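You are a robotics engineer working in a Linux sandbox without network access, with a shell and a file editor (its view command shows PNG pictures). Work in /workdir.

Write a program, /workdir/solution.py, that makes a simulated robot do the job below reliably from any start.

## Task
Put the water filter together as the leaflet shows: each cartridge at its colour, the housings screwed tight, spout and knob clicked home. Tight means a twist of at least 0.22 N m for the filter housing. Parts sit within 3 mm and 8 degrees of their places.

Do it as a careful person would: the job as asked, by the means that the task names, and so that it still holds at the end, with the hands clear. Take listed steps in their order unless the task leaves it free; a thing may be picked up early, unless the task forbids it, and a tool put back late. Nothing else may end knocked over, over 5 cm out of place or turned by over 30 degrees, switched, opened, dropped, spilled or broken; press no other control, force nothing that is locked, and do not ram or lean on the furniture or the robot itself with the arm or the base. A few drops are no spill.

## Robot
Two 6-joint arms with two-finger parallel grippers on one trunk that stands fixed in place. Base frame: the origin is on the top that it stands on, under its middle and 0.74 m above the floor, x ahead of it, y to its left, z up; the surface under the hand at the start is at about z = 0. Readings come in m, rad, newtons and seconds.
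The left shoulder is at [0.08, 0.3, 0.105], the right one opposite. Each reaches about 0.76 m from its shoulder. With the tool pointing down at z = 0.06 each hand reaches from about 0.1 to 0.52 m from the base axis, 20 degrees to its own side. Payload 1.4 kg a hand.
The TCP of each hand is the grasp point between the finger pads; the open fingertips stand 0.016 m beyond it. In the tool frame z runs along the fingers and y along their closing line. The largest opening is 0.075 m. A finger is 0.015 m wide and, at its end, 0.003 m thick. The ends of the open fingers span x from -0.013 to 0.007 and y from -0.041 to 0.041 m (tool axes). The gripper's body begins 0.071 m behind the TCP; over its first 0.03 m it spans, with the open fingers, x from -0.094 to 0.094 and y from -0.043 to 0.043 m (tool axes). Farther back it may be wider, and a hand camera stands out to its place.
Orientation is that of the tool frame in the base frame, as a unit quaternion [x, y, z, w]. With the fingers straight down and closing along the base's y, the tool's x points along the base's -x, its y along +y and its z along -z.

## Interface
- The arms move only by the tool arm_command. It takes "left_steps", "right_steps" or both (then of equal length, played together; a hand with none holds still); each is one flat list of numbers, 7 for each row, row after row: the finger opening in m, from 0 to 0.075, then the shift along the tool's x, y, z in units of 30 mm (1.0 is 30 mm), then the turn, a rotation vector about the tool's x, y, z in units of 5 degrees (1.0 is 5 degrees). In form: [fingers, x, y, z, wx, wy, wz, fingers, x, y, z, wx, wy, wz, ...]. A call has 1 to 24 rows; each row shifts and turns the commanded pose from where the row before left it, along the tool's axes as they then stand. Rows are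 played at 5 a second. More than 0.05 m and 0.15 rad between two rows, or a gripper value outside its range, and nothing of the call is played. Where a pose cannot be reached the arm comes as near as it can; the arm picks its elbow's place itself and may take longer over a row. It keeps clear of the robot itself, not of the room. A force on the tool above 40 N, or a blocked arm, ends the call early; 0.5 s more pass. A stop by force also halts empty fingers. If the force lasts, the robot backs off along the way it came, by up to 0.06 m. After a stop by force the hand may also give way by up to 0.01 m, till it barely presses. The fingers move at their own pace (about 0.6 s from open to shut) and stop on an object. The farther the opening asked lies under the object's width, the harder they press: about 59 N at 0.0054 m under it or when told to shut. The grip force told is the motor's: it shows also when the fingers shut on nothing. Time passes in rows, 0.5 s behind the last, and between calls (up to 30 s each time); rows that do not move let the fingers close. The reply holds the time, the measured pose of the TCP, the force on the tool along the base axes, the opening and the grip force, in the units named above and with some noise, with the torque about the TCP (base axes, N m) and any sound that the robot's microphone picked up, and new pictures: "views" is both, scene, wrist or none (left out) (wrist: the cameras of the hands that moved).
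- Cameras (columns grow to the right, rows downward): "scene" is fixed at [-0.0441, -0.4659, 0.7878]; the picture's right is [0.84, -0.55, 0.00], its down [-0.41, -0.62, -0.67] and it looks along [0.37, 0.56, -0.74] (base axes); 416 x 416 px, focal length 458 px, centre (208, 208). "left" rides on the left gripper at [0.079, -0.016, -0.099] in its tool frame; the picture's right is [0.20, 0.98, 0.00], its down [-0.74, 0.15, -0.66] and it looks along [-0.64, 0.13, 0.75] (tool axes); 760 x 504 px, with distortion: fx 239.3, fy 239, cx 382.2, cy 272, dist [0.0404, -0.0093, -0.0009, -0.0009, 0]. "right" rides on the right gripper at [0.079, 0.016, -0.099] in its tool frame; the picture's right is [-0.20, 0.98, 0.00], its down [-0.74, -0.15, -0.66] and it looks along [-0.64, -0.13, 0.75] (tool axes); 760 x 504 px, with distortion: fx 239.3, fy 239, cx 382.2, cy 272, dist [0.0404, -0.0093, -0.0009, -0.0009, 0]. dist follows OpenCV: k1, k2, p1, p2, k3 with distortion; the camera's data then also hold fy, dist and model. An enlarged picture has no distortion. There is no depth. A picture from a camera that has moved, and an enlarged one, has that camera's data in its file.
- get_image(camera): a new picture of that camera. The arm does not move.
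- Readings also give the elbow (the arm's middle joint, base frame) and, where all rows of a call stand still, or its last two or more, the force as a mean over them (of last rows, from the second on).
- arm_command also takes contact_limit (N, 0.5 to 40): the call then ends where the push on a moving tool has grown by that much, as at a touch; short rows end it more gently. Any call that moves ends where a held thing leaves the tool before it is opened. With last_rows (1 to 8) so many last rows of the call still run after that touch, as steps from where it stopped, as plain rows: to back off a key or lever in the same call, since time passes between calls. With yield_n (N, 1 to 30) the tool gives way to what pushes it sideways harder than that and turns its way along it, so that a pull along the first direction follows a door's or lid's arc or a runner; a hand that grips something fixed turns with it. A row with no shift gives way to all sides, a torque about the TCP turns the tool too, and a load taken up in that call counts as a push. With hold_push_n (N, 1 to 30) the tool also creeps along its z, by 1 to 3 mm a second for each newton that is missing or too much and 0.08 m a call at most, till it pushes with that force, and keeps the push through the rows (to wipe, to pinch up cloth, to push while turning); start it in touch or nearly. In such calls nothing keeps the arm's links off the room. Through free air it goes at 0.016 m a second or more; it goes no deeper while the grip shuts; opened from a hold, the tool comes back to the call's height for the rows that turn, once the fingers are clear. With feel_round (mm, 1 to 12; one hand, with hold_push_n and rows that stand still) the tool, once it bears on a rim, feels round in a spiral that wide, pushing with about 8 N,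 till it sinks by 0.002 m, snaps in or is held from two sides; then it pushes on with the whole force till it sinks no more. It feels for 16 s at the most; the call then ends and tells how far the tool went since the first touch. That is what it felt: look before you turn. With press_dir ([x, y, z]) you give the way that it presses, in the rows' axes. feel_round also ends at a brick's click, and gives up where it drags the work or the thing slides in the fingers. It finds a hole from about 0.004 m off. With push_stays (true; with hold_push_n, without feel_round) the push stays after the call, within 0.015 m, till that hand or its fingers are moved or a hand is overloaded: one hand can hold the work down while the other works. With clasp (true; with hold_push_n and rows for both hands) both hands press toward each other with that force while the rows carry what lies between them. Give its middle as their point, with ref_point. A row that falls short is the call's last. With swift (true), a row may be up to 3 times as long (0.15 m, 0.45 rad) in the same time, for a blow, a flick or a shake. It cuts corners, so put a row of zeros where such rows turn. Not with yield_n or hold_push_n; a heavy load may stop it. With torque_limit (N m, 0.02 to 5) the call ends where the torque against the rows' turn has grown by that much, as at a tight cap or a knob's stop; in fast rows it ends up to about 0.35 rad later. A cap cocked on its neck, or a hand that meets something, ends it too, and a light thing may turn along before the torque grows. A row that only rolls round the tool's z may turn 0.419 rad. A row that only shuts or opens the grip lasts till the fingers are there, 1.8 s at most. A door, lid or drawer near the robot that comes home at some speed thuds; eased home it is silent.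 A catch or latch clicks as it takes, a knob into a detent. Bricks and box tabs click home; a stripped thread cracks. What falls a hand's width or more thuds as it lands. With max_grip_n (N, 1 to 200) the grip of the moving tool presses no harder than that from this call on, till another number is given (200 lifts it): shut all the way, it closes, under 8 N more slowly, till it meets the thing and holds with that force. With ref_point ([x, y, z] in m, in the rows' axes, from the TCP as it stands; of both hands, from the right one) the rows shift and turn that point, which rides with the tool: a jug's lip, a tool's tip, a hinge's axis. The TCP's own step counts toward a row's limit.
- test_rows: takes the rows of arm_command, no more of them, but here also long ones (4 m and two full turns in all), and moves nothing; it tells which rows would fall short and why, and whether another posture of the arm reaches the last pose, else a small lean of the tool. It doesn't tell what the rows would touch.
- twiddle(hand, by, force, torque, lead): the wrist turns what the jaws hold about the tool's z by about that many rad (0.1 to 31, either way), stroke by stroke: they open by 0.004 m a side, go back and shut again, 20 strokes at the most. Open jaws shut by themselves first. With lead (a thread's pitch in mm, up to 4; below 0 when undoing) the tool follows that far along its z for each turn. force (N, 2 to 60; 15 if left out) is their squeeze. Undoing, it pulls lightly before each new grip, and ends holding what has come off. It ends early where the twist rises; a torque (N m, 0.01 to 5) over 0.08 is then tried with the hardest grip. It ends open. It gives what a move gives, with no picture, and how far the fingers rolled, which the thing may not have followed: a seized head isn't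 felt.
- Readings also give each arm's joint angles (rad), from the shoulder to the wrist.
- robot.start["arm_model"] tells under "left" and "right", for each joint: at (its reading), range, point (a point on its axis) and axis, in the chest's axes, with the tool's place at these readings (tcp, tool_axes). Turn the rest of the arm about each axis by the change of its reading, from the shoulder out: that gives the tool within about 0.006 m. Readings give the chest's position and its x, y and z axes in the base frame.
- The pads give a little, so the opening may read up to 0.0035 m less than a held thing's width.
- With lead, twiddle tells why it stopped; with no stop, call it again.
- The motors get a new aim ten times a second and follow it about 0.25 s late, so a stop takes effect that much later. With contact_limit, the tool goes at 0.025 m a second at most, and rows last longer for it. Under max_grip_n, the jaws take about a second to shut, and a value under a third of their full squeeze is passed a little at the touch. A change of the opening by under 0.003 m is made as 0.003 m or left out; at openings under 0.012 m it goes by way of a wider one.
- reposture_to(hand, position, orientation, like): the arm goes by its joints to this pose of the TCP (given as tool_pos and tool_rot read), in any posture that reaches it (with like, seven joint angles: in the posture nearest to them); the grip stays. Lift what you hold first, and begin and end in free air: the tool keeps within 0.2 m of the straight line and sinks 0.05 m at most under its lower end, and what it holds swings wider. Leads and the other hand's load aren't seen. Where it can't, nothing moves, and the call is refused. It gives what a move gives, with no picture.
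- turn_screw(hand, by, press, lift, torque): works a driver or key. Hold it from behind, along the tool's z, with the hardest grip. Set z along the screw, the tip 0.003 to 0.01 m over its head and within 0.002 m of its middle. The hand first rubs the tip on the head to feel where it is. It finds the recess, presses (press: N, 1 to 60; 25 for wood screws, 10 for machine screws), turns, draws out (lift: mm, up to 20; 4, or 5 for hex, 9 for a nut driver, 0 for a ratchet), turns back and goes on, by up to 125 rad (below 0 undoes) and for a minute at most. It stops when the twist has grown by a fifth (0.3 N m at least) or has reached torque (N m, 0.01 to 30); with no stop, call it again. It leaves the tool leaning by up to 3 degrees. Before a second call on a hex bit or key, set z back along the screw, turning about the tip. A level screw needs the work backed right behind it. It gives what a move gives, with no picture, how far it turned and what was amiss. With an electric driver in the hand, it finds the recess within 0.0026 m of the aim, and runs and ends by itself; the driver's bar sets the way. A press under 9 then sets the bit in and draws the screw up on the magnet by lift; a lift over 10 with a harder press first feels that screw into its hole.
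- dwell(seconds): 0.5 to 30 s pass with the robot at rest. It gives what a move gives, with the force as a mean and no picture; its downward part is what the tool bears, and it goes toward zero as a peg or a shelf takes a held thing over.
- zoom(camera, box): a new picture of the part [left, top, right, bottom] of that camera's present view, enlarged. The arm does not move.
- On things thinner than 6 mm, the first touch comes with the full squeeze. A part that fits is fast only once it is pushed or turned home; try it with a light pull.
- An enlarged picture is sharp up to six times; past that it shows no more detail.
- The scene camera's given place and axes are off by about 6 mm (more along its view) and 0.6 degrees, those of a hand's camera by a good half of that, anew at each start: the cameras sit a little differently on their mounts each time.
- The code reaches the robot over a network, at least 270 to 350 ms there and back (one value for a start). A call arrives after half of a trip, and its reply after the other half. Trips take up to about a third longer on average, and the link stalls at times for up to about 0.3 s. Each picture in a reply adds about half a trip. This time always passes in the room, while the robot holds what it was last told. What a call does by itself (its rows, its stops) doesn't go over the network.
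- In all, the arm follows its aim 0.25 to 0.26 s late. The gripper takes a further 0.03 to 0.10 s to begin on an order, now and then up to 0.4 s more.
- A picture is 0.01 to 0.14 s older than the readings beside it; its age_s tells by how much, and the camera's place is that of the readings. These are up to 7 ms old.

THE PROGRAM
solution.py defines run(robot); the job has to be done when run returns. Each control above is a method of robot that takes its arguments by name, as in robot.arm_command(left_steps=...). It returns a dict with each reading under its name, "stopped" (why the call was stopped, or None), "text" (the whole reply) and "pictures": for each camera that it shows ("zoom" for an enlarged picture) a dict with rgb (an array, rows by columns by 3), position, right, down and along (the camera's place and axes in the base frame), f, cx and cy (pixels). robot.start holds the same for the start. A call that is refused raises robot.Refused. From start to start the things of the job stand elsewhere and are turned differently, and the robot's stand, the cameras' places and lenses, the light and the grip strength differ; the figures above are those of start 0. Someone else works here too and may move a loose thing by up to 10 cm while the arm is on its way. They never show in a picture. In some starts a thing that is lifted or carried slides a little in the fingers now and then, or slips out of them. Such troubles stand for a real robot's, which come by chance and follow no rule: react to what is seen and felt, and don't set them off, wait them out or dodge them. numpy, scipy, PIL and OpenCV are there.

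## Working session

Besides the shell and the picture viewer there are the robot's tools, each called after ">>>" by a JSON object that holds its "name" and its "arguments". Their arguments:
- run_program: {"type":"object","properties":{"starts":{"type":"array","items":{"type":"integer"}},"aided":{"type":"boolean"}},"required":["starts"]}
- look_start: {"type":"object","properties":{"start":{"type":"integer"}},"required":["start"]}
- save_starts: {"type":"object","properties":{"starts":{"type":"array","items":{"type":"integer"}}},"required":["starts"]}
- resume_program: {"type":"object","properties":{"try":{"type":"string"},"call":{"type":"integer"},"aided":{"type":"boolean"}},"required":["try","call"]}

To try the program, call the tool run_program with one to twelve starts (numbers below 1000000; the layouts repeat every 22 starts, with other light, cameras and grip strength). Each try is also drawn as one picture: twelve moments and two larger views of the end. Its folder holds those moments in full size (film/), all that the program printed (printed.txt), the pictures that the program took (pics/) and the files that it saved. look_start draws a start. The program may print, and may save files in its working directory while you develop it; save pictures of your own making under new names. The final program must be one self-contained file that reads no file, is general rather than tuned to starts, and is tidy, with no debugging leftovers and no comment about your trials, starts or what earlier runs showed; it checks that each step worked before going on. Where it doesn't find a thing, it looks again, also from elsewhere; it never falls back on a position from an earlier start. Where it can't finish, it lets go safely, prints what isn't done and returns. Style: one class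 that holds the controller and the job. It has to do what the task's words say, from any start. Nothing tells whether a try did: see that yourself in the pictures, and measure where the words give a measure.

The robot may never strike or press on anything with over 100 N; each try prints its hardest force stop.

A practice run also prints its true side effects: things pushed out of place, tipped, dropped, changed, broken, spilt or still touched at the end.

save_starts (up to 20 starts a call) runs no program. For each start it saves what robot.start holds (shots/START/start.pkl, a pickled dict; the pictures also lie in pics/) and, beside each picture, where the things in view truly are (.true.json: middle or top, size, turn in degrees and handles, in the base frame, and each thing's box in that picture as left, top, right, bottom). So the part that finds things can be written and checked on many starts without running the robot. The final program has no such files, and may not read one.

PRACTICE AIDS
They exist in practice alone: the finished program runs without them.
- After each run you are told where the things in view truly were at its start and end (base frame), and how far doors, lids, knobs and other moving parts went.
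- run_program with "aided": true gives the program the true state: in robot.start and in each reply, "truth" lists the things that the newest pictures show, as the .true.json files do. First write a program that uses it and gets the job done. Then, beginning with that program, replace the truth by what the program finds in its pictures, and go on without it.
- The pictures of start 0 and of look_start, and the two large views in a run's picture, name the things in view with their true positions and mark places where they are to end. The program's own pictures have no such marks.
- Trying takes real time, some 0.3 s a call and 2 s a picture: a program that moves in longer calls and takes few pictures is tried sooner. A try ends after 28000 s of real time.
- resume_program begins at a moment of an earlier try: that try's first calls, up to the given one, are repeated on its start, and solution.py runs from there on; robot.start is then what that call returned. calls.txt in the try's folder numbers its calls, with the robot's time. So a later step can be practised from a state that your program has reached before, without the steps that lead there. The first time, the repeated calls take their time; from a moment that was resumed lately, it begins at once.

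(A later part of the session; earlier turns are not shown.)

```bash
cd /workdir/dev; cat src/30_vision.py src/40_product.py src/50_finding.py
```

```text
# ---------------------------------------------------------------- pictures

# Weights of red, green and blue whose sum falls from the inside of an edge to its outside.
LIGHT = np.ones(3) / 3
INK = -np.array([0, 0.3, 0.7])
ANY = np.zeros(3)                                           # any change of colour will do


def new_view(picture):
    left, _, right = np.linalg.svd(np.c_[picture['right'], picture['down'], picture['along']])
    return Record(image=cv2.GaussianBlur(picture['rgb'].astype(np.float32), (0, 0), 0.6),
                  pose=frame(picture['position'], left @ right), bend=picture.get('dist'),
                  focal=np.array([picture['f'], picture.get('fy', picture['f'])]),
                  centre=np.array([picture['cx'], picture['cy']]) - 0.5,
                  free=np.ones(picture['rgb'].shape[:2], np.uint8), solids=[])


def project(view, points):
    """Pixels of the points; those far to the side or behind land outside the picture."""
    local = (points - view.pose[:3, 3]) @ view.pose[:3, :3]
    depth = np.maximum(local[..., 2], 0.25 * norm(local[..., :2]) + 1e-9)
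    x, y = local[..., 0] / depth, local[..., 1] / depth
    if view.bend is not None:
        k1, k2, p1, p2, _ = view.bend
        r2 = np.minimum(x * x + y * y, 4.5)
        scale = 1 + r2 * (k1 + r2 * k2)
        x, y = x * scale + 2 * p1 * x * y + p2 * (r2 + 2 * x * x), y * scale + p1 * (r2 + 2 * y * y) + 2 * p2 * x * y
    return np.stack([x, y], -1) * view.focal + view.centre


def sample(image, pixels, how=cv2.INTER_LINEAR):
    """The image's values at the pixels, zero outside it."""
    flat = pixels.reshape(-1, 2).astype(np.float32)
    rows = np.resize(flat, (len(flat) // 1024 + 1, 1024, 2))
    values = cv2.remap(image, rows, None, how).reshape((-1,) + image.shape[2:])
    return values[:len(flat)].reshape(pixels.shape[:-1] + image.shape[2:])


def mask_hand(view, opening):
    """Marks what the camera's own hand covers; the view's pose is that in the tool frame."""
    palm = grid((-0.1, -0.04, 0.009), np.linspace(-1, 1, 7) * (opening / 2 + 0.031), (-0.061, -0.09))
    for piece in finger_points(opening) + [palm]:
        cv2.fillConvexPoly(view.free, cv2.convexHull(project(view, piece).astype(np.int32)), 0)
    view.free = cv2.erode(view.free, np.ones((7, 7), np.uint8))


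def in_sight(view, points, solids=()):
    return (sample(view.free, project(view, points), cv2.INTER_NEAREST) > 0) \
        & ~hidden(view.pose[:3, 3], points, view.solids + list(solids))


def edge_rows(points, tangents, outward, colour, keep=True):
    """Edge points as rows: place, direction, the way out of the thing, colour weights."""
    rows = np.hstack(np.broadcast_arrays(points, tangents, outward, colour))
    return rows[np.broadcast_to(keep, len(rows))]


def line(a, b, count, outward, colour, keep=True):
    shares = (np.arange(count)[:, None] + 0.5) / count
    return edge_rows(a + shares * (b - a), unit(b - a), outward, colour, keep)


def spokes(count):
    angles = np.arange(count) * math.tau / count
    return np.c_[np.cos(angles), np.sin(angles), 0 * angles]


def circle(middle, radius, count, colour, keep=True):
    out = spokes(count)
    return edge_rows(middle + radius * out, np.cross(Z, out), out, colour, keep)


def grazing(a, b, radius, eye, side):
    """The normal with which a ray from the eye grazes a rod, on the side that is given."""
    along = unit(b - a)
    to_eye = eye - a - along * ((eye - a) @ along)
    across = unit(np.cross(along, to_eye))
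    share = min(radius / norm(to_eye), 1.0)
    return unit(to_eye) * share + across * math.copysign(math.sqrt(1 - share ** 2), across @ side)


def slab_outline(slab, rounding, corner, eye, spacing, colour):
    """The outline of an upright box with rounded edges, without its corners."""
    rows = []
    for across, along in ((X, Y), (Y, X)):
        half = along * (slab.half @ along - corner)
        for face in (across, -across):
            for lid in (Z, -Z):
                middle = slab.pose[:3, 3] + (face + lid) * (slab.half - rounding)
                out = grazing(middle - half, middle + half, rounding, eye, face + lid)
                rows.append(line(middle - half + rounding * out, middle + half + rounding * out,
                                 int(2 * norm(half) / spacing), out, colour, out @ face >= 0 and out @ lid >= 0))
    return np.vstack(rows)


def moved(pose, edges):
    axes = pose[:3, :3].T
    return np.hstack([apply(pose, edges[:, :3]), edges[:, 3:6] @ axes, edges[:, 6:9] @ axes, edges[:, 9:]])


def trace(view, edges, reach):
    """Seeks each edge point across its edge, within reach pixels.

    Gives by how many pixels the edge lies off, how that changes with the point's place, and
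    whether an edge was there.
    """
    pixels = project(view, edges[:, :3])
    slopes = (project(view, edges[:, None, :3] + 1e-5 * np.eye(3)) - pixels[:, None]) / 1e-5
    along = unit(np.einsum('nk,nkj->nj', edges[:, 3:6], slopes))
    across = along[:, ::-1] * [1, -1]
    across *= np.where(np.einsum('nk,nkj,nj->n', edges[:, 6:9], slopes, across) < 0, -1, 1)[:, None]
    offsets = np.arange(-reach - 1.5, reach + 1.6, 0.5)
    strip = sum(sample(view.image, (pixels + k * along)[:, None] + offsets[:, None] * across[:, None]) for k in (-1, 0, 1)) / 3
    profile = dot(strip, edges[:, None, 9:])
    fall = np.where(edges[:, 9:].any(1)[:, None], profile[:, :-4] - profile[:, 4:], norm(strip[:, :-4] - strip[:, 4:]))
    offsets = offsets[3:-3]
    peak = (fall[:, 1:-1] >= fall[:, :-2]) & (fall[:, 1:-1] > fall[:, 2:])
    merit = np.where(peak, fall[:, 1:-1] / (abs(profile[:, 3:-3]) + 25), 0) / (1 + 0.5 * (offsets / reach) ** 2)
    best = np.argmax(merit >= np.where(edges[:, 9:].any(1), 0.6, 1)[:, None] * merit.max(1, keepdims=True), 1)
    rows = np.arange(len(best))
    before, at, after = (fall[rows, best + i] for i in range(3))
    off = offsets[best] + 0.25 * np.clip((before - after) / np.minimum(before - 2 * at + after, -1e-6), -1, 1)
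    return off, np.einsum('nkj,nj->nk', slopes, across), peak[rows, best] & (at > 10)


def fit_pose(pose, prior, doubt, evidence, reaches, sign=1):
    """Lays edges on pictures by moving a thing (sign 1) or the camera (sign -1).

    evidence(pose, reach) lists views with the edges that they should show. The prior pose and its
    covariance hold what the pictures leave open. Blur may make a thing look a little larger or smaller,
    so that is fitted as a seventh unknown.
    """
    prior_weight = np.diag([0.0] * 6 + [2.0 if sign > 0 else 1e9])
    prior_weight[:6, :6] = np.linalg.inv(doubt)
    for reach in reaches:
        offs, slopes, expected = [np.zeros(0)], [np.zeros((0, 6))], 0
        for view, edges in evidence(pose, reach):
            if len(edges):
                off, slope, found = trace(view, edges, reach)
                offs.append(off[found])
                slopes.append(sign * np.hstack([slope, np.cross(edges[:, :3] - pose[:3, 3], slope)])[found])
                expected += len(edges)
        off, slope = np.concatenate(offs), np.insert(np.vstack(slopes), 6, 1, 1)
        step, home = np.zeros(7), np.r_[step_between(pose, prior), 0]
        for scale in (reach, reach / 2, reach / 4, reach / 4):
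            trust = 1 / (1 + ((off - slope @ step) / scale) ** 2) / max(0.8, reach / 3) ** 2
            weight = slope.T @ (trust[:, None] * slope)
            step = np.linalg.solve(weight + prior_weight, slope.T @ (trust * off) + prior_weight @ home)
        pose = nudged(pose, step[:6])
    left = off - slope @ step
    good, away = int(np.sum(abs(left) < reaches[-1] / 2)), np.r_[step_between(prior, pose), step[6]]
    support = np.sum(2.5 / (1 + (left / 0.8) ** 2)) - expected - away @ prior_weight @ away
    return Record(pose=pose, weight=weight[:6, :6], pull=slope.T[:6] @ (trust * left), good=good,
                  share=good / max(expected, 1), support=support)


def best_move(view, edges, moves, width):
    """Of these rigid moves, the one that lays the edges on the most contrast, width pixels to each side."""
    rays = edges[:, :3] - view.pose[:3, 3]
    out = unit(np.cross(rays, edges[:, 3:6]))
    out *= (np.sign(dot(out, edges[:, 6:9])) * width * norm(rays) / view.focal[0])[:, None]
    scores = []
    for batch in np.array_split(moves, len(moves) // 1000 + 1):
        pixels = [project(view, apply(batch, edges[:, :3] + side * out)) for side in (-1, 1)]
        inner, outer = (dot(sample(view.image, p), edges[:, 9:]) for p in pixels)
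        free = sample(view.free, pixels[0], cv2.INTER_NEAREST) * sample(view.free, pixels[1], cv2.INTER_NEAREST)
        scores.append(np.sum(np.clip(inner - outer, -30, 50) * free, 1))
    return moves[np.argmax(np.concatenate(scores))]


def fit_mount(arm, views):
    """Finds the camera's true place on the hand from the outline of the open fingers."""
    view = Record(**{**vars(views[0]), 'image': np.mean([v.image for v in views], 0), 'pose': arm.told_mount,
                     'free': np.ones_like(views[0].free)})
    rows = []
    for mirror in ([1, 1, 1], [1, -1, 1]):
        outer, inner = ((corners / 1000 + Y * WIDEST / 2) * mirror for corners in (FINGER_OUTER, FINGER_INNER))
        rows += [line(a, b, 5, Y * mirror, -LIGHT) for a, b in zip(outer, outer[1:])]
        rows += [line(a, b, 4, -Y * mirror, -LIGHT) for a, b in zip(inner, inner[1:])]
        rows.append(line(outer[0] - 0.0026 * Y * mirror, outer[0], 1, Z, -LIGHT))
    edges, axes = np.vstack(rows), arm.told_mount[:3, :3]
    across = np.arange(-0.012, 0.0121, 0.0015)
    move = best_move(view, edges, frame(grid(across, across, np.arange(-0.022, 0.0221, 0.002)) @ axes.T), 3)

    def evidence(pose, _):
        view.pose = pose
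        return [(view, edges)]

    spread = np.kron(np.eye(2), axes) * [0.003, 0.003, 0.006, 0.003, 0.003, 0.003]
    return fit_pose(inverse(move) @ arm.told_mount, arm.told_mount, spread @ spread.T, evidence,
                    (6, 4, 3, 2, 1.5), -1)


# ---------------------------------------------------------------- the filter and its parts

BASE_TOP, BOARD_TOP = 0.0455, 0.01
BASE = box((0, 0, (BOARD_TOP + BASE_TOP) / 2), (0.05, 0.165, (BASE_TOP - BOARD_TOP) / 2))
BOARD = box((0.0743, -0.0003, BOARD_TOP / 2), (0.165, 0.36, BOARD_TOP / 2))
TABLE = box((0, 0, -0.5), (2, 2, 0.5))
LEAFLET = box((0.443, 0, 0.072), (0.1, 0.3, 0.2), turn(Y, 0.52))
WALLS = [box((0.95, 0, 0), (0.5, 2, 2)), box((0, 1.3, 0), (2, 0.5, 2)), box((0, -1.285, 0), (2, 0.5, 2))]
CLUTTER = box((0.05, 0, 0), (0.4, 0.775, 0.125))            # the layer over the table in which loose parts may turn up
NECKS = np.array([(0, y, BASE_TOP) for y in (0.12, 0.038, -0.044)])
LABELS = NECKS - 0.0387 * X
NECK_TOP, SPIGOT_TOP = 0.0615, 0.08
STEM, STEM_TOP = np.array([-0.026, -0.114, BASE_TOP]), 0.06
SOCKET, SOCKET_TOP = np.array([0.02, -0.138, BASE_TOP]), 0.063
HOLDER, HOLDER_TOP = np.array([0.15, -0.16, BOARD_TOP]), 0.028
RAIL_TOP = 0.019
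RAILS = [box((0.135, y + side, 0.0145), (0.031, 0.002, 0.0045)) for y in (0.195, 0.103, 0.011) for side in (-0.0135, 0.0135)]


def post(foot, top, radius):
    return rod(foot, (foot[0], foot[1], top), radius)


FITTINGS = [post(neck, top, radius) for neck in NECKS for top, radius in ((NECK_TOP, 0.022), (SPIGOT_TOP, 0.006))] \
    + [post(STEM, STEM_TOP, 0.004), post(SOCKET, SOCKET_TOP, 0.012), post(HOLDER, HOLDER_TOP, 0.011)] + RAILS

FLOORS = [BOARD] + [box((0.135, y, 0.0145), (0.031, 0.016, 0.0045)) for y in (0.195, 0.103, 0.011)] + [BASE]

# Tints: the direction of a colour in the log ratios of red and blue to green, and its least strength.
TINTS = {'yellow': (0.2, -0.98, 0.25), 'red': (0.96, -0.29, 0.4), 'blue': (-0.75, 0.66, 0.12), 'teal': (-0.99, -0.1, 0.4)}
CARTRIDGE_COLOURS = ('black', 'yellow', 'red')
COLOURS = ['unseen', 'plain', 'dusky', 'black', *TINTS]
HUES = {'yellow': np.array([0.5, 0.5, -1]), 'red': np.array([1, -0.5, -0.5]), 'black': -LIGHT,
        'blue': np.array([-1, 0, 1]), 'teal': np.array([-1, 0.7, 0.3]), 'chrome': ANY}
SPOUT_LINE = np.array([(0, 0, z) for z in np.arange(0.056, 0.112, 0.008)]
                      + [(0.032 - 0.032 * math.cos(a), 0, 0.1165 + 0.032 * math.sin(a)) for a in np.linspace(0, 2.9, 12)])


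def probes(inside, outside):
    """Points that should and should not show a part's colour, with weights.

    Their coordinates (mm) run across the line of sight, toward the eye, toward the rim that outlines the
    top, and along the axis.
    """
    return np.vstack([np.c_[np.array(points) / 1000, np.full(len(points), weight / len(points))]
                      for points, weight in ((inside, 1), (outside, -1.5))])


def solid_probes(radius, length, rows):
    def outline(r, beyond):
        sides = [(side * r, 0, 0, z) for side in (-1, 1) for z in np.linspace(0.1, 0.9, rows) * length]
        return sides + [(r * math.sin(a), 0, way * r * math.cos(a), z) for a in (-0.8, 0, 0.8)
                        for way, z in ((1, length + beyond), (-1, -beyond))]

    return probes(outline(0.75 * radius, -3) + [(0, 0, 0, length / 2)], outline(radius + 4, 2))


def round_kind(name, radius, length, **details):
    skin = [(*(radius * out + z * Z), 0) for z in np.linspace(0, length, 2 + int(length / 0.02)) for out in spokes(12)]
    return Record(name=name, radius=radius, length=length, solids=[rod(ORIGIN, length * Z, radius)],
                  skin=np.array(skin), **details)


# A part is gripped at one of the heights on its axis, or that far aside of it, with the tool tilted against
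# it by one of the tilts (degrees), and pinched so far beyond the TCP. On its way down to its seat it is
# measured anew at each of the stops.
SEAL = round_kind(
    'seal', 0.0275, 0.004, width=0.005, heights=(0.0015,), asides=(-0.025, 0.025), tilts=(0, 10, 20),
    pinch=0.013, squeeze=15, stops=(0.019, 0.003, 0),
    probes=probes(np.c_[25 * spokes(16), [2] * 16], np.c_[np.vstack([17 * spokes(8), 34 * spokes(8)]), [2] * 16]))
CARTRIDGE = round_kind(
    'cartridge', 0.0172, 0.09, width=0.0345, heights=(0.076, 0.06, 0.045), asides=(0,), tilts=range(-90, 91, 15),
    pinch=0.003, squeeze=35, stops=(0.024, 0.022),
    probes=probes([(x, y, 0, z) for x, y in ((-12, 12), (0, 17), (12, 12)) for z in (14, 35, 55, 76)],
                  [(x, 0, 0, z) for x in (-22, 22) for z in (20, 45, 70)]
                  + [(x, 16, 0, z) for x in (-8, 8) for z in (3, 87)] + [(0, 0, 13, 90), (0, 0, -13, 0)]))
HOUSING = round_kind(
    'housing', 0.0268, 0.112, width=0.052, heights=(0.1, 0.075, 0.056, 0.025), asides=(0,), tilts=range(-90, 91, 15),
    pinch=0.002, squeeze=40, stops=(0.099, 0.08, 0.008, 0.005), probes=solid_probes(27, 112, 4))
KNOB = round_kind(
    'knob', 0.0127, 0.022, width=0.025, heights=(0.013,), asides=(0,), tilts=range(-90, 91, 15),
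    pinch=0.008, squeeze=45, stops=(0.015, 0.013), probes=solid_probes(13, 22, 2))
SPOUT = Record(
    name='spout', radius=0.007, length=0.153, width=0.008, heights=(0.11, 0.1, 0.085), asides=(0,),
    tilts=range(-80, 81, 20), pinch=0.002, squeeze=200, stops=(0.02, 0.018),
    solids=[rod(ORIGIN, 0.05 * Z, 0.009), rod(0.05 * Z, SPOUT_LINE[7], 0.0045)]
    + [rod(a, 2 * b - a, 0.0055) for a, b in zip(SPOUT_LINE[7::2], SPOUT_LINE[8::2])],
    skin=np.array([(0, 0, z, 0.009) for z in (0.009, 0.022, 0.035, 0.048)] + [(*p, 0.006) for p in SPOUT_LINE]))
THREAD = 0.0095                                             # how far a housing sinks as it is screwed on
SNAP = 0.002                                                # and the spout as it clicks
TIGHT = 0.22                                                # N m


def leaflet_steps(label_colours):
    """Each step: the kind and colour of its part, the seat where the part is let go, and its home under that."""
    def step(kind, colour, place, height, sink=0.0, heading=0.0):
        home = frame((*place[:2], height), turn(Z, heading))
        return Record(kind=kind, colour=colour, home=home, seat=shifted(home, sink * Z), part=None, tries=0)

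    return [step(SEAL, 'black', neck, BASE_TOP, 0.019) for neck in NECKS] \
        + [step(CARTRIDGE, colour, neck, NECK_TOP) for neck, colour in zip(NECKS, label_colours)] \
        + [step(HOUSING, 'blue', neck, 0.0495, THREAD) for neck in NECKS] \
        + [step(KNOB, 'teal', STEM, 0.049), step(SPOUT, 'chrome', SOCKET, 0.046, SNAP, -math.pi / 2)]


def rim_edges(eye, radius, height, way, rounding, colour, side=1):
    """The outline of a round part's rounded rim at the end that faces this way; side -1 for the rim of a hole."""
    rim = circle(height * Z - way * rounding, radius - side * rounding, 32, colour)
    out = side * rim[:, 6:9]
    normal = unit(np.cross(rim[:, 3:6], eye - rim[:, :3]))
    normal *= np.sign(dot(normal, out + way))[:, None]
    return edge_rows(rim[:, :3] + rounding * normal, rim[:, 3:6], normal, colour, (dot(normal, out) > 0) & (normal @ way > 0))


def band_edges(eye, radius, ends, colour, roundings=(None, None), count=10):
    """The outline of a stretch of a round part. An end with no rounding only borders on the next stretch."""
    low, high = ends[0] * Z, ends[1] * Z
    sides = [grazing(low, high, radius, eye, sign * np.cross(Z, eye)) for sign in (1, -1)]
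    rows = [line(low + radius * out, high + radius * out, count, out, colour, norm(eye[:2]) > 1.2 * radius) for out in sides]
    for end, way, rounding in zip(ends, (-Z, Z), roundings):
        if rounding is None:
            rim = circle(end * Z, radius, 32, colour)
            rows.append(edge_rows(rim[:, :3], rim[:, 3:6], way, colour, dot(rim[:, 6:9], unit(eye - rim[:, :3])) > 0.2))
        else:
            rows.append(rim_edges(eye, radius, end, way, rounding, colour))
    return np.vstack(rows)


def part_edges(part, eye):
    """The edges that the part shows to an eye, both in the part's frame."""
    kind, colour = part.kind, HUES[part.colour]
    if kind is SEAL:
        return np.vstack([rim_edges(eye, radius, height, way, 0.001, colour, side)
                          for radius, side in ((0.0275, 1), (0.0225, -1)) for height, way in ((0, -Z), (0.004, Z))])
    if kind is CARTRIDGE:
        bores = [circle(z * Z, 0.0063, 12, -LIGHT, way * unit(eye - z * Z)[2] > 0.35) for z, way in ((0, -1), (0.09, 1))]
        rims = [rim_edges(eye, 0.0177, z, way * Z, 0.0005, ANY)[::2] for z, way in ((0, -1), (0.09, 1))]
        return np.vstack([band_edges(eye, 0.0172, (0.0075, 0.0825), colour, count=16)] + bores + rims)
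    if kind is HOUSING:
        rows = np.vstack([band_edges(eye, 0.0264, (0.094, 0.112), colour, (None, 0.003), 4),
                          band_edges(eye, 0.0268, (0, 0.016), colour, (0, None), 3)])
        inner = (rows[:, 2] > 0.015) & (rows[:, 2] < 0.095) & (abs(rows[:, 8]) == 1)
        rows[inner, 9:] = ANY
        rows[inner & (rows[:, 8] * (eye[2] - rows[:, 2]) > 0), :2] *= 0.865       # seen through the clear wall
        tube = band_edges(eye, 0.0255, (0.022, 0.088), ANY, count=8)
        return np.vstack([rows, tube[abs(tube[:, 5]) > 0.5]])
    if kind is KNOB:
        return band_edges(eye, 0.0127, (0, 0.022), colour, (0.0005, 0.003), 5)
    rows = [band_edges(eye, 0.009, (0.015, 0.047), ANY, count=8), rim_edges(eye, 0.005, 0, -Z, 0.001, ANY)[::2]]
    for a, b in zip(SPOUT_LINE, SPOUT_LINE[1:]):
        for sign in (1, -1):
            out = grazing(a, b, 0.0045, eye, sign * np.cross(b - a, eye - a))
            rows.append(line(a + 0.0045 * out, b + 0.0045 * out, 2, out, ANY, abs(unit(b - a) @ unit(eye - a)) < 0.9))
    return np.vstack(rows)


def station_edges(eye, rough=False):
    """Edges of base, board and labels. A rough search leaves out the edge that the leaflet stands near."""
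    board = slab_outline(BOARD, 0.003, 0.025, eye, 0.016, -LIGHT)
    rows = [slab_outline(BASE, 0.0059, 0.008, eye, 0.008, LIGHT), board[~(rough & (board[:, 0] > 0.225))]]
    for neck, label in zip(NECKS, LABELS):
        for side in (1, -1):
            long_side, short_side = label + side * 0.0054 * X, label + side * 0.0199 * Y
            rows.append(line(long_side - 0.017 * Y, long_side + 0.017 * Y, 8, side * X, INK))
            rows.append(line(short_side - 0.004 * X, short_side + 0.004 * X, 4, side * Y, INK))
        rows.append(circle(neck + (SPIGOT_TOP - BASE_TOP) * Z, 0.003, 8, -LIGHT))
    return np.vstack(rows)



# ---------------------------------------------------------------- finding parts

def colour_map(view):
    """For each pixel the index in COLOURS of what it looks like."""
    pixels = view.image[::4, ::4].reshape(-1, 3)
    white = pixels[np.argsort(pixels.sum(1))[int(0.78 * len(pixels)):int(0.96 * len(pixels))]].mean(0)
    logs = np.log(view.image / white + 0.05).astype(np.float32)
    redness, blueness, light = logs[..., 0] - logs[..., 1], logs[..., 2] - logs[..., 1], logs.mean(-1)
    around = cv2.morphologyEx(light, cv2.MORPH_CLOSE, np.ones((17, 17), np.uint8))
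    colours = np.where(light < -0.95, COLOURS.index('dusky'), COLOURS.index('plain')).astype(np.uint8)
    colours[light < np.clip(around - 0.3, -1.4, -0.95)] = COLOURS.index('black')
    for name, (red, blue, least) in TINTS.items():
        strength = red * redness + blue * blueness - 1.5 * np.maximum(abs(blue * redness - red * blueness) - 0.04, 0)
        colours[strength > least + 0.3 * (light < -1.5)] = COLOURS.index(name)
    return colours * view.free


def read_labels(views):
    """The colours of the three labels on the base."""
    points = LABELS[:, None] + np.linspace(-0.012, 0.012, 5)[:, None] * Y
    seen = np.hstack([sample(view.colours, project(view, points), cv2.INTER_NEAREST) for view in views])
    return max(permutations(CARTRIDGE_COLOURS),
               key=lambda order: sum(np.sum(row == COLOURS.index(colour)) for row, colour in zip(seen, order)))


def silhouette(view, solids):
    """The pixels that these solids cover."""
    covered = np.zeros_like(view.free)
    for solid in solids:
        rim = spokes(12) if solid.round else grid((-1, 1), (-1, 1), [0])
        points = apply(solid.pose, np.vstack([rim + z * Z for z in np.linspace(-1, 1, 5)]) * solid.half)
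        pixels = project(view, points[(points - view.pose[:3, 3]) @ view.pose[:3, 2] > 0.01])
        if len(pixels) > 2:
            cv2.fillConvexPoly(covered, cv2.convexHull(np.rint(pixels).astype(np.int32)), 1)
    return cv2.dilate(covered, np.ones((3, 3), np.uint8)) > 0


def likeness(view, colour, explained):
    """1 where the view shows this colour, -1 where it shows bare room, about 0 where it tells nothing."""
    values = {'unseen': 0, 'plain': -1, 'dusky': 0.2 if colour == 'black' else -1, colour: 1}
    like = np.float32([values.get(name, -0.2) for name in COLOURS])[view.colours]
    like[silhouette(view, view.solids) & ((like < 0) | (colour == 'black'))] = 0
    like[silhouette(view, explained) & (like > 0)] = 0
    return like


def probe_points(kind, poses, eye):
    """The kind's probes as they lie, for this eye, on a part at each of these poses."""
    axis, to_eye = poses[:, :3, 2], eye - middle_of(kind, poses)
    across = unit(np.cross(axis, to_eye))
    front = np.cross(across, axis)
    rim = front * np.where(dot(axis, to_eye) > 0, -1, 1)[:, None]
    return kind.probes[:, :4] @ np.stack([across, front, rim, axis], 1) + poses[:, None, :3, 3]


def match(kind, poses, views, likes, solids=None):
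    """How many views' worth of evidence there is for a part at each pose, and how many could tell."""
    score, telling, weights = 0.0, 0.0, kind.probes[:, 4]
    for view, like in zip(views, likes):
        points = probe_points(kind, poses, view.pose[:3, 3])
        values = sample(like, project(view, points))
        if solids is not None:
            values *= ~hidden(view.pose[:3, 3], points.reshape(-1, 3), solids).reshape(values.shape)
        if kind is CARTRIDGE:                               # seen end on, it shows only a white cap
            values *= abs(dot(poses[:, :3, 2], unit(view.pose[:3, 3] - middle_of(kind, poses))))[:, None] < 0.9
        score = score + np.where(weights > 0, values, np.maximum(values, 0)) @ weights
        telling = telling + abs(values) @ np.maximum(weights, 0)
    return score, telling


def floor_under(points):
    heights = np.zeros(points.shape[:-1])
    for slab in FLOORS:
        over = np.all(abs(points[..., :2] - slab.pose[:2, 3]) < slab.half[:2], -1)
        heights = np.where(over, slab.pose[2, 3] + slab.half[2], heights)
    return heights


def posed(kind, middles, axes):
    return frame(middles - kind.length / 2 * axes[..., 2], axes)


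def middle_of(kind, pose):
    return pose[..., :3, 3] + kind.length / 2 * pose[..., :3, 2]


def table_spots(step):
    low, high = CLUTTER.pose[:3, 3] - CLUTTER.half, CLUTTER.pose[:3, 3] + CLUTTER.half
    spots = grid(np.arange(low[0] + step / 2, high[0], step), np.arange(low[1] + step / 2, high[1], step), [0])
    spots[:, 2] = floor_under(spots)
    return spots[distance(spots, [LEAFLET]) > 0]


def likely_poses(kind, views, likes):
    """Standing and lying poses at the spots where the views show the most of the part's colour."""
    spots = table_spots(0.003 if kind is SEAL else kind.radius / 4)
    lying = turn(Z, np.arange(12) * math.pi / 12) @ turn(Y, math.pi / 2)
    poses = []
    for height, axes in [(kind.length / 2, np.eye(3)[None]), (kind.radius, lying)][:1 if kind is SEAL else 2]:
        points = (spots + height * Z)[:, None] + (0.025 * spokes(5) if kind is SEAL else ORIGIN[None])
        shown = sum(np.maximum(sample(like, project(view, points)), -0.5).mean(1) for view, like in zip(views, likes))
        best = np.argsort(-shown)[:400]
        poses.append(posed(kind, (spots[best] + height * Z)[:, None], axes).reshape(-1, 4, 4))
    return np.vstack(poses)


def best_near(kind, pose, pivot, spread, views, likes, random):
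    """The pose that matches the views best, within about this spread along and about the pivot's axes."""
    def poses(steps):
        return pivot @ frame(steps[..., :3] * spread[:3], turn(steps[..., 3:] * spread[3:])) @ inverse(pivot) @ pose

    step, width = np.zeros(6), np.ones(6)
    for _ in range(5):
        steps = step + width * random.normal(size=(200, 6))
        best = steps[np.argsort(0.01 * norm(steps) ** 2 - match(kind, poses(steps), views, likes)[0])[:20]]
        step, width = best.mean(0), 0.8 * best.std(0) + 0.2 * width
    return poses(step)


def flipped(kind, pose):
    return pose @ frame(kind.length * Z, turn(X, math.pi))


def at_rest(kind, pose):
    """The pose made to stand or lie flat on what is under it, or None if it is far from doing so."""
    middle, axis = middle_of(kind, pose), pose[:3, 2]
    for ideal, height, slack in ((np.sign(axis[2]) * Z, kind.length / 2, 0.3), (unit(axis * [1, 1, 0]), kind.radius, 0.04)):
        place = middle * [1, 1, 0] + (floor_under(middle) + height) * Z
        if norm(ideal - axis) < slack and norm(place - middle) < 0.006 and kind is not SPOUT:
            return posed(kind, place, aligned(axis, ideal) @ pose[:3, :3])
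    return None


def end_vote(part, view, solids):
    """Above 0 if the view bears out which end of the part is the open one: only the closed end looks smooth."""
    kind, vote = part.kind, 0.0
    face = np.vstack([ring / 4 * spokes(4 * ring) for ring in (1, 2, 3, 4)])
    x, y = face[:, :2].T
    smooth = np.c_[x * 0 + 1, x, y, x * x, x * y, y * y]
    for end, way in ((0, -1), (kind.length, 1)):
        points = apply(part.pose, face * (kind.radius - 0.0075) + end * Z)
        to_eye = view.pose[:3, 3] - points.mean(0)
        facing = way * unit(to_eye) @ part.pose[:3, 2]
        pixels = facing * 1.7 * kind.radius * view.focal[0] / norm(to_eye)
        if 0.42 < facing < 0.88 and pixels > 14 and in_sight(view, points, solids).all():
            logs = np.log(sample(view.image, project(view, points)) + 10)
            rough = norm(np.std(logs - smooth @ np.linalg.lstsq(smooth, logs, rcond=None)[0], 0))
            vote -= way * np.clip(math.log(rough / 0.08) / 0.4, -1, 1) * min(pixels / 25, 1)
    return vote
```

```bash
cd /workdir/dev; cat src/55_grips.py src/60_motion.py src/70_looking.py
```

```text
# ---------------------------------------------------------------- grips

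WAYS = np.arange(24) * math.tau / 24
BACK_OFF = 0.05


def backed(tool, by=BACK_OFF):
    return tool @ frame(-by * Z)


def grips_on(part):
    """The tool's poses in the part's frame: a row for each grip, of the ways round the part that come to the same.

    A part that lies awkwardly may also be taken from its lower end's side and, at worst, with the very fingertips.
    """
    kind, tools = part.kind, []
    tilts = [*kind.tilts, *range(105, 256, 15)] if part.awkward and kind in (HOUSING, KNOB) else kind.tilts
    ends = (0.007, kind.length - 0.007) if kind in (CARTRIDGE, HOUSING) else ()
    depths = [(kind.pinch, kind.heights), (max(kind.pinch, 0.011), kind.heights + ends)]
    for pinch, heights in depths[:max(part.awkward, 1)]:
        height, aside, tilt = grid(heights, kind.asides, np.radians(tilts)).T
        tools.append(frame(np.c_[0 * aside, aside, height], tool_axes(0, tilt)) @ frame((-0.001, 0, -pinch)))
    grips = frame(ORIGIN, turn(Z, WAYS)) @ np.vstack(tools)[:, None]
    grips = grips[:, ::2].reshape(-1, 1, 4, 4) if kind is SPOUT else grips
    if kind is SEAL:
        return grips
    balls = hand_balls(1, kind.width + 0.016)
    gaps = [distance(apply(backed(grips[:, 0], by), balls[:, :3]), kind.solids) - balls[:, 3] for by in (0, 0.02, 0.04)]
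    return grips[np.min(gaps, (0, 2)) > 0.004]


def seating_quality(kind, grips):
    """How well a part is seen, guided and pushed onto its seat with these grips."""
    tilt = np.degrees(np.arctan2(-grips[..., 2, 0], -grips[..., 2, 2]))
    if kind is KNOB or kind is SEAL:
        return np.interp(tilt, (-90, -45, -15, 0, 20, 45, 90), (0.02, 0.2, 0.8, 1, 1, 0.5, 0.02))
    return np.interp(tilt, (-90, -45, -15, 0, 15, 40, 60, 90), (0.02, 0.15, 0.3, 0.75, 1, 1, 0.55, 0.05))


def lift_off(kind, pose):
    """How far straight up a part at this pose has to go to be free."""
    return kind.stops[0] + 0.01 if floor_under(pose[:3, 3]) > 0.04 and pose[2, 2] > 0.9 else 0.03


def near(pose, seat, off, lean=0.12):
    """Whether a part's lower end and its axis are within so much (m, rad) of the seat's."""
    return pose is not None and norm(pose[:3, 3] - seat[:3, 3]) < off and norm(pose[:3, 2] - seat[:3, 2]) < lean

# ---------------------------------------------------------------- the job

def tool_steps(q):
    """The tool's shift and turn from each of these joint angles to the next, in its own axes."""
    tools = links(q)[:, 6]
    steps = inverse(tools[:-1]) @ tools[1:]
    return np.c_[steps[:, :3, 3], Rotation.from_matrix(steps[:, :3, :3]).as_rotvec()]


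def between(a, b, speed=1.0):
    """Readings for the rows of a joint move from a to b, eased at both ends."""
    steps = tool_steps(np.linspace(a, b, 9))
    count = int(8 * max(norm(steps[:, :3]).max() / 0.032, norm(steps[:, 3:]).max() / 0.09) / speed) + 1
    paces = np.r_[0.4, np.ones(count), 0.4] if count > 1 else np.ones(2)
    return a + np.cumsum(paces / paces.sum())[:, None] * (b - a)


def effort(a, b):
    return norm((a - b) * [1.2, 1.2, 1, 0.6, 0.5, 0.35])


class FilterAssembly:
    """Calibrates the arms on the filter base, finds the parts and fits them in the leaflet's order."""

    def __init__(self, robot):
        self.robot = robot
        self.random = np.random.default_rng(0)
        self.arms = [new_arm('left'), new_arm('right')]
        self.steps = leaflet_steps(CARTRIDGE_COLOURS)
        self.parts = [Record(kind=step.kind, colour=step.colour, pose=None, last_place=None, vote=0, fast=False,
                             turned=None, attempts=0, awkward=0) for step in self.steps[::-1]]
        self.last_goal = None
        self.clicked = False
        self.station = np.eye(4)
        self.scene_pose = None
        self.reply = None
        self.note(robot.start)
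        for arm in self.arms:
            self.forget_aim(arm)

    # ------------------------------------------------------------ moving

    def note(self, reply):
        self.reply = reply
        self.clicked |= 'snap' in str(reply.get('heard'))
        for arm in self.arms:
            told = frame(reply[f'{arm.name}_tool_pos'], Rotation.from_quat(reply[f'{arm.name}_tool_rot']).as_matrix())
            arm.q = joint_angles(inverse(arm.told_foot) @ told)[0]
            arm.width = reply[f'{arm.name}_opening']
            self.follow_hand(arm)

    @staticmethod
    def follow_hand(arm):
        if arm.held is not None:
            arm.held.pose = tool_pose(arm) @ arm.in_hand

    @staticmethod
    def forget_aim(arm):
        arm.aim, arm.slack = arm.q.copy(), np.array([-FRICTION, FRICTION])

    def send(self, arm, aims, **options):
        """Takes the commanded pose through those of these joint angles. Tells whether all rows ran."""
        aims = np.vstack([arm.aim, aims])
        while len(long := np.flatnonzero(np.any(norm(tool_steps(aims).reshape(-1, 2, 3)) > (0.045, 0.14), 1))):
            aims = np.insert(aims, long + 1, (aims[long] + aims[long + 1]) / 2, 0)
        rows = np.insert(tool_steps(aims) / np.repeat((0.03, math.radians(5)), 3), 0, arm.opening, 1)
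        for batch in np.array_split(rows, math.ceil(len(rows) / 24)):
            self.note(self.robot.arm_command(views='none', **{f'{arm.name}_steps': batch.ravel().tolist()}, **options))
            if self.reply['stopped'] or 'out of reach' in self.reply['text']:
                for halted in self.arms if self.reply['stopped'] else [arm]:
                    self.forget_aim(halted)
                self.note(self.robot.dwell(seconds=1))
                self.check_hold(arm)
                return False
        arm.aim = aims[-1]
        self.check_hold(arm)
        return True

    def check_hold(self, arm):
        part = arm.held
        if part is not None and arm.width < 0.7 * part.kind.width:
            arm.held = None
            self.lose(part)
            raise RuntimeError(f'the {part.kind.name} slipped out of the fingers')

    def play(self, arm, path, touching=False):
        """Moves through these readings, aiming ahead of them by the friction of each joint.

        Moves that touch nothing also teach how large that friction is. If such a move ends far off,
        the commanded pose lay elsewhere than was reckoned: it is reckoned anew and the rest is made up.
        """
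        lag, way, aims = np.clip(arm.aim - arm.q, *arm.slack), arm.way, [arm.aim]
        start = arm.q
        for step, q in zip(np.diff(np.vstack([start, path]), axis=0), path):
            lag, way = np.clip(lag + 10 * step, *arm.slack), np.clip(way + step / BACKLASH, -1, 1)
            aims.append(q + lag)
        ran = self.send(arm, np.array(aims[1:] + aims[-1:]))
        off = np.max(norm(tool_steps(np.array([arm.q, path[-1]])).reshape(2, 3)) / (0.01, 0.05)) if ran else math.inf
        arm.way = way if off < 2 and len(path) > 3 else np.clip(arm.way + (arm.q - start) / BACKLASH, -1, 1)
        if ran and not touching and off > 1 and norm(self.reply[f'{arm.name}_force']) < 9:
            self.forget_aim(arm)
            arm.aim += np.clip(lag, *arm.slack)
            return self.play(arm, between(arm.q, path[-1], 0.3), touching=True)
        if not touching and off < 1:
            for side, sign in enumerate((-1, 1)):
                slid = (lag == arm.slack[side]) & (sign * (arm.q - start) > 0.0015)
                change = 0.3 * slid * (np.clip(arm.aim - arm.q, -4 * FRICTION, 4 * FRICTION) - lag)
                arm.slack[side] += change
                arm.slack[1 - side] += change / 2
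            drift = 0.15 * arm.slack.mean(0) * (arm.held is None)
            arm.aim, arm.slack = arm.aim - drift, np.sort(arm.slack - drift, axis=0)
        return off < 2

    def straight(self, arm, goal, step=0.008, touching=False):
        """Moves the tool along a straight line."""
        start = tool_pose(arm)
        whole = step_between(start, goal)
        count = int(max(norm(whole[:3]) / step, norm(whole[3:]) / 0.06)) + 1
        tools = nudged(start, whole * np.linspace(0, 1, count + 1)[1:, None])
        path, room = readings_for(arm, tools)
        for _ in range(3):
            path, room = readings_for(arm, tools, np.clip(arm.way + (path - arm.q) / BACKLASH, -1, 1))
        if room.min() < -0.1:
            raise RuntimeError('out of reach')
        return self.play(arm, np.clip(path, LOWEST + 0.015, HIGHEST - 0.015), touching)

    def settle(self, arm, goal, within=0.0009, point=ORIGIN):
        """Corrects the tool's pose till this point of the tool frame is where it belongs."""
        for _ in range(5):
            if norm(apply(tool_pose(arm), point[None]) - apply(goal, point[None]))[0] < within:
                break
            self.straight(arm, goal)

    def grip(self, arm, opening, force=200, rows=2):
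        arm.opening = float(np.clip(opening, 0, WIDEST))
        self.send(arm, np.tile(arm.aim, (rows, 1)), max_grip_n=force)
        return arm.width

    # ------------------------------------------------------------ finding a way

    def robot_feet(self, grown=0.0):
        """The feet of the arms and of the camera stand. The arms refuse to come near them, hence the growth."""
        feet = [rod(a.foot[:3, 3], a.foot[:3, 3] + 0.16 * Z, 0.05 + grown) for a in self.arms]
        plates = [box(a.foot[:3, 3] - 0.01 * X, np.add((0.038, 0.105, 0.008), np.multiply(grown, (1, 1, 5))))
                  for a in self.arms]
        return feet + plates + placed(inverse(self.station), [rod(ORIGIN, 0.12 * Z, 0.055)])

    def part_solids(self, apart=None):
        return [solid for part in self.parts if part.pose is not None and part is not apart
                for solid in placed(part.pose, part.kind.solids)]

    def obstacles(self, arm, apart, other_at):
        """All that the arm has to keep off, but for one part, with the other arm at these readings."""
        unplaced = [post(HOLDER - 0.02 * Y, 0.165, 0.05)] * any(part.kind is SPOUT for part in self.lost())
        return [TABLE, BOARD, BASE, LEAFLET] + WALLS + FITTINGS + self.robot_feet(0.011) + self.part_solids(apart) \
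            + unplaced + arm_solids(self.other(arm), other_at)

    def other(self, arm):
        return self.arms[arm is self.arms[0]]

    @staticmethod
    def clearance(arm, q, solids, balls):
        frames = true_links(arm, q)
        points = apply(frames[..., 6, :, :], balls[:, :3])
        hand = (distance(points, solids, 0.065) - balls[:, 3]).min(-1)
        in_upper_arm = apply(inverse(frames[..., 1, :, :]), points)
        own = (distance(in_upper_arm, [rod(ORIGIN, 0.28 * Z, 0.055)]) - balls[:, 3]).min(-1)
        return np.minimum.reduce([hand, own, distance(link_balls(frames), solids).min(-1) - 0.048])

    @staticmethod
    def carried_balls(arm):
        balls = hand_balls(arm.side, max(arm.opening, arm.width))
        if arm.held is None:
            return balls
        skin = arm.held.kind.skin
        return np.vstack([balls, np.c_[apply(arm.in_hand, skin[:, :3]), skin[:, 3]]])

    def route(self, arm, goal, room, climb):
        """Readings to pass on the way to the goal, keeping this much room where its ends allow.

        Since things may have been moved, it also rises over all of them, at least as steeply as the climb.
        """
        balls, ends = self.carried_balls(arm), np.array([arm.q, goal])
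        groups = [(solids, slope, self.clearance(arm, ends, solids, balls))
                  for solids, slope in ((self.obstacles(arm, arm.held, self.other(arm).q), 0.1), ([CLUTTER], climb)) if slope]
        tips = tool_pose(arm, ends)[:, :3, 3]

        def advance(a, b):
            """The stretch from a toward b that is free, and whether it gets there."""
            q = np.linspace(a, b, 3 + int(effort(a, b) / 0.03))
            away = norm(tool_pose(arm, q)[:, None, :3, 3] - tips)
            free = np.all([self.clearance(arm, q, solids, balls) > np.minimum(room, (gaps - 0.002 + slope * away).min(1))
                           for solids, slope, gaps in groups], 0)
            return (q, True) if free[1:].all() else (q[:max(np.argmin(free[1:]), 1)], False)

        def shortened(stops):
            for _ in range(40):
                way = np.vstack([np.linspace(a, b, 4, endpoint=False) for a, b in zip(stops, stops[1:])] + [goal])
                i, k = np.sort(self.random.choice(len(way), 2, replace=False))
                i, k = (i // 4 * 4, (k + 3) // 4 * 4) if self.random.random() < 0.7 else (i, k)
                shorter = stops[:(i + 3) // 4] + [way[i], way[k]] + stops[k // 4 + 1:]
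                costs = [sum(effort(a, b) + 0.2 for a, b in zip(s, s[1:])) for s in (shorter, stops)]
                if costs[0] < costs[1] - 0.01 and advance(way[i], way[k])[1]:
                    stops = shorter
            return stops

        if advance(*ends)[1]:
            return [goal]
        trees = [[[end]] for end in ends]
        for attempt in range(250):
            spread = self.random.uniform(0.1, 0.7) * (self.random.normal(size=6) * 0.7 - [0, 0.5, 0.2, 0, 0, 0])
            target = np.clip(arm.q + self.random.uniform(-0.1, 1.1) * (goal - arm.q) + spread, LOWEST + 0.08, HIGHEST - 0.08)
            if readings_for(arm, tool_pose(arm, target))[1] < 0.04:
                continue
            for tree in trees[::1 if attempt % 2 else -1]:
                branch = min(tree, key=lambda stops: effort(stops[-1], target))
                stretch, there = advance(branch[-1], target)
                target = stretch[-1]
                tree.append(branch + [target] * (len(stretch) > 1))
            if there:
                return shortened(trees[0][-1] + trees[1][-1][-2::-1])[1:]
        return None

    def travel(self, arm, goal):
        self.last_goal = arm, goal
        demands = [(0.02, 0.5), (0.02, 0.1), (0.01, 0.1)] + [(0.01, 0)] * (not self.lost())
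        stops = next(filter(None, (self.route(arm, goal, *demand) for demand in demands)), None)
        if stops is None:
            raise RuntimeError('no free way')
        speed = 1.0 if arm.held is None else 0.7
        if not self.play(arm, np.vstack([between(a, b, speed) for a, b in zip([arm.q] + stops, stops)])):
            raise RuntimeError('stopped on the way')

    def rest(self, arm):
        """Readings with the hand raised and swung as far aside as there is room."""
        q = np.array([(swing * arm.side, -0.4, -0.3, 1.3, 0, 0) for swing in (0.7, 0.5, 0.3, 0.1, -0.1)])
        room = distance(tool_pose(arm, q)[:, :3, 3], WALLS, 0.2)
        return q[np.argmax(room)]

    def park(self, arm):
        if effort(arm.q, self.rest(arm)) > 0.1:
            self.travel(arm, self.rest(arm))

    # ------------------------------------------------------------ looking

    def fit_camera(self, view, doubt, reaches):
        """Corrects the view's pose by the edges of the base and the board."""
        solids = self.part_solids()

        def evidence(pose, reach):
            view.pose = pose
            edges = station_edges(pose[:3, 3], reach > 7)
            on_base = edges[:, 2] > 0.0101
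            seen = in_sight(view, edges[:, :3], solids) & (on_base | ~hidden(pose[:3, 3], edges[:, :3], [BASE]))
            return [(view, edges[seen])]

        prior = view.pose
        span = 3 * math.sqrt(np.diag(doubt)[3:].max()) + 3 * math.sqrt(np.diag(doubt)[:3].max())
        start = prior
        for width, step in ((3, 0.02), (1.5, 0.007)):
            if span > 4 * step:
                angles = np.arange(-min(span, 0.15), min(span, 0.15) + 1e-6, step)
                moves = start @ frame(ORIGIN, turn(grid(angles, angles, angles))) @ inverse(start)
                edges = evidence(start, 8)[0][1][::2]
                start = inverse(best_move(view, edges, moves, width)) @ start if len(edges) else start
                span = 0.029
        fit = fit_pose(start, prior, doubt, evidence, reaches, -1)
        fit.sound = fit.good >= (40 if reaches[0] > 7 else 15) and fit.share > 0.5
        view.pose = fit.pose if fit.sound else prior
        return fit

    def hand_view(self, arm):
        view = new_view(self.robot.get_image(camera=arm.name)['pictures'][arm.name])
        view.q = joint_angles(inverse(arm.told_foot) @ view.pose @ inverse(arm.told_mount))[0]
        view.way, view.solids = arm.way, arm_solids(self.other(arm)) + arm_solids(arm)[:1] + self.robot_feet()
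        view.pose = arm.mount
        mask_hand(view, arm.width)
        return view

    def look(self, arm):
        """A picture of the arm's camera. Where it shows the base, it improves the arm's calibration."""
        view = self.hand_view(arm)
        view.pose, by_error, by_joint = camera_model(arm, view.q, view.way)
        doubt = by_error @ arm.doubt @ by_error.T + 2 * model_scatter(by_joint)
        view.fit = self.fit_camera(view, doubt, (12, 12, 8, 5, 3, 2, 2) if len(arm.sightings) < 5 else (7, 5, 3, 2, 2))
        if view.fit.sound:
            arm.sightings.append(Record(q=view.q, way=view.way, pose=view.pose, weight=view.fit.weight, pull=view.fit.pull))
            calibrate(arm)
        view.pose, view.tool = camera_model(arm, view.q, view.way, True)[0], true_links(arm, view.q, view.way)[6]
        view.colours = colour_map(view)
        self.follow_hand(arm)
        return view

    def look_scene(self):
        view = new_view(self.robot.get_image(camera='scene')['pictures']['scene'])
        view.pose = view.pose if self.scene_pose is None else self.scene_pose
        view.solids = arm_solids(self.arms[0]) + arm_solids(self.arms[1]) + self.robot_feet()
        view.colours = colour_map(view)
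        return view

    def find_station(self):
        """Finds the filter base in the scene picture; from then on places count from it."""
        view = self.look_scene()
        told = view.pose
        edges = station_edges(told[:3, 3] - 0.3 * X)[::4]
        spots = grid(np.arange(0.12, 0.5, 0.006), np.arange(-0.3, 0.36, 0.006), [0], np.arange(-0.3, 0.31, 0.05))
        station = best_move(view, edges, frame(spots[:, :3], turn(Z, spots[:, 3])), 2.5)
        view.pose, view.solids = inverse(station) @ told, placed(inverse(station), view.solids)
        doubt = np.diag([0.015] * 3 + [0.008, 0.008, 0.02]) ** 2
        view.pose = self.fit_camera(view, doubt, (8, 6, 4, 3)).pose
        slide = best_move(view, station_edges(view.pose[:3, 3]), frame(np.arange(-0.2, 0.2, 0.002)[:, None] * Y), 1.5)
        view.pose, view.solids = inverse(slide) @ view.pose, placed(inverse(slide), view.solids)
        fit = self.fit_camera(view, doubt / 4, (5, 4, 3, 2, 2))
        if not fit.sound:
            return False
        level = told @ inverse(view.pose)
        self.station = frame(level[:3, 3] * [1, 1, 0], turn(Z, math.atan2(level[1, 0], level[0, 0])))
        self.scene_pose = view.pose
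        for arm in self.arms:
            arm.foot = inverse(self.station) @ arm.told_foot
        return True

    def vantages(self, arm, target, nearest, farthest):
        """Free readings from which the hand's camera sees the target at such a distance, and the camera's poses."""
        q = self.random.uniform((-1.45, -1.0, -1.1, -0.2, -0.9, -1.5), (1.45, 0.9, 0.9, 1.42, 0.9, 1.5), (30000, 6))
        cameras = true_foot(arm) @ links(q)[:, 6] @ arm.mount
        seen = apply(inverse(cameras), target[None])[:, 0]
        x, y = (seen[:, :2] / np.maximum(seen[:, 2:], 1e-6)).T
        q = q[(abs(x) < 0.6) & (y > -0.8) & (y < -0.3) & (norm(seen) > nearest) & (norm(seen) < farthest)
              & (cameras[:, 2, 3] < 0.42)][:900]
        q = q[readings_for(arm, tool_pose(arm, q))[1] > 0.1]
        solids = self.obstacles(arm, arm.held, self.rest(self.other(arm))) + [CLUTTER] * bool(self.lost())
        q = q[self.clearance(arm, q, solids, self.carried_balls(arm)) > 0.025][:250]
        return q, tool_pose(arm, q) @ arm.mount

    def calibrate_arm(self, arm):
        """Looks at the base from postures that tell the most about the arm. Gives the views."""
        arm.sightings, arm.errors, arm.doubt = [], ERROR_MEAN, np.diag(ERROR_SPREAD ** 2)
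        marks = grid((-0.05, 0.05), np.linspace(-0.165, 0.165, 5), [BASE_TOP])
        q, cameras = self.vantages(arm, BASE.pose[:3, 3] + 0.03 * arm.side * Y, 0.22, 0.48)
        local = apply(inverse(cameras), marks)
        x, y = (local[..., i] / np.maximum(local[..., 2], 1e-3) for i in (0, 1))
        worth = np.mean(((abs(x) < 1.3) & (y > -1.0) & (y < -0.2)) * np.minimum(1, 0.3 / norm(local)), 1)
        views, left = [], list(range(len(q)))
        while left and len(arm.sightings) < 7 and len(views) < 14:
            gains = []
            for i in left:
                by_error = camera_model(arm, q[i], np.sign(q[i] - arm.q))[1] / np.array([0.001] * 3 + [0.003] * 3)[:, None]
                news = np.linalg.slogdet(np.eye(6) + by_error @ arm.doubt @ by_error.T)[1]
                gains.append((news if arm.sightings else 0) + 8 * worth[i] - 0.5 * effort(arm.q, q[i]))
            self.travel(arm, q[left.pop(int(np.argmax(gains)))])
            views.append(self.look(arm))
            if len(views) == 1:
                arm.mount = fit_mount(arm, views).pose
                calibrate(arm)
        mount = fit_mount(arm, views)
        if len(arm.sightings) < 5 or mount.share < 0.7:
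            raise RuntimeError(f'the {arm.name} camera could not be calibrated')
        arm.mount = mount.pose
        calibrate(arm)
        views = [view for view in views if view.fit.sound]
        for view, seen in zip(views, arm.sightings):
            view.pose = seen.pose
        return views

    def open_up(self):
        """Finds the base and raises the arms. If they hid the base, it is sought again."""
        found = self.find_station()
        for arm in self.arms:
            self.play(arm, between(arm.q, arm.q + [0, -0.3, 0, -0.1, 0, 0], 0.7))
            self.play(arm, between(arm.q, self.rest(arm) * [found, 1, 1, 1, 1, 1]))
        if not (found or self.find_station()):
            raise RuntimeError('the filter base is not in sight')

    def prepare(self):
        """Calibrates both arms, reads the labels and finds the parts."""
        views = []
        for arm in self.arms:
            self.park(self.other(arm))
            views += self.calibrate_arm(arm)
        self.park(self.arms[1])
        self.steps = leaflet_steps(read_labels(views))
        self.locate_lost(views + [self.look_scene()])
```

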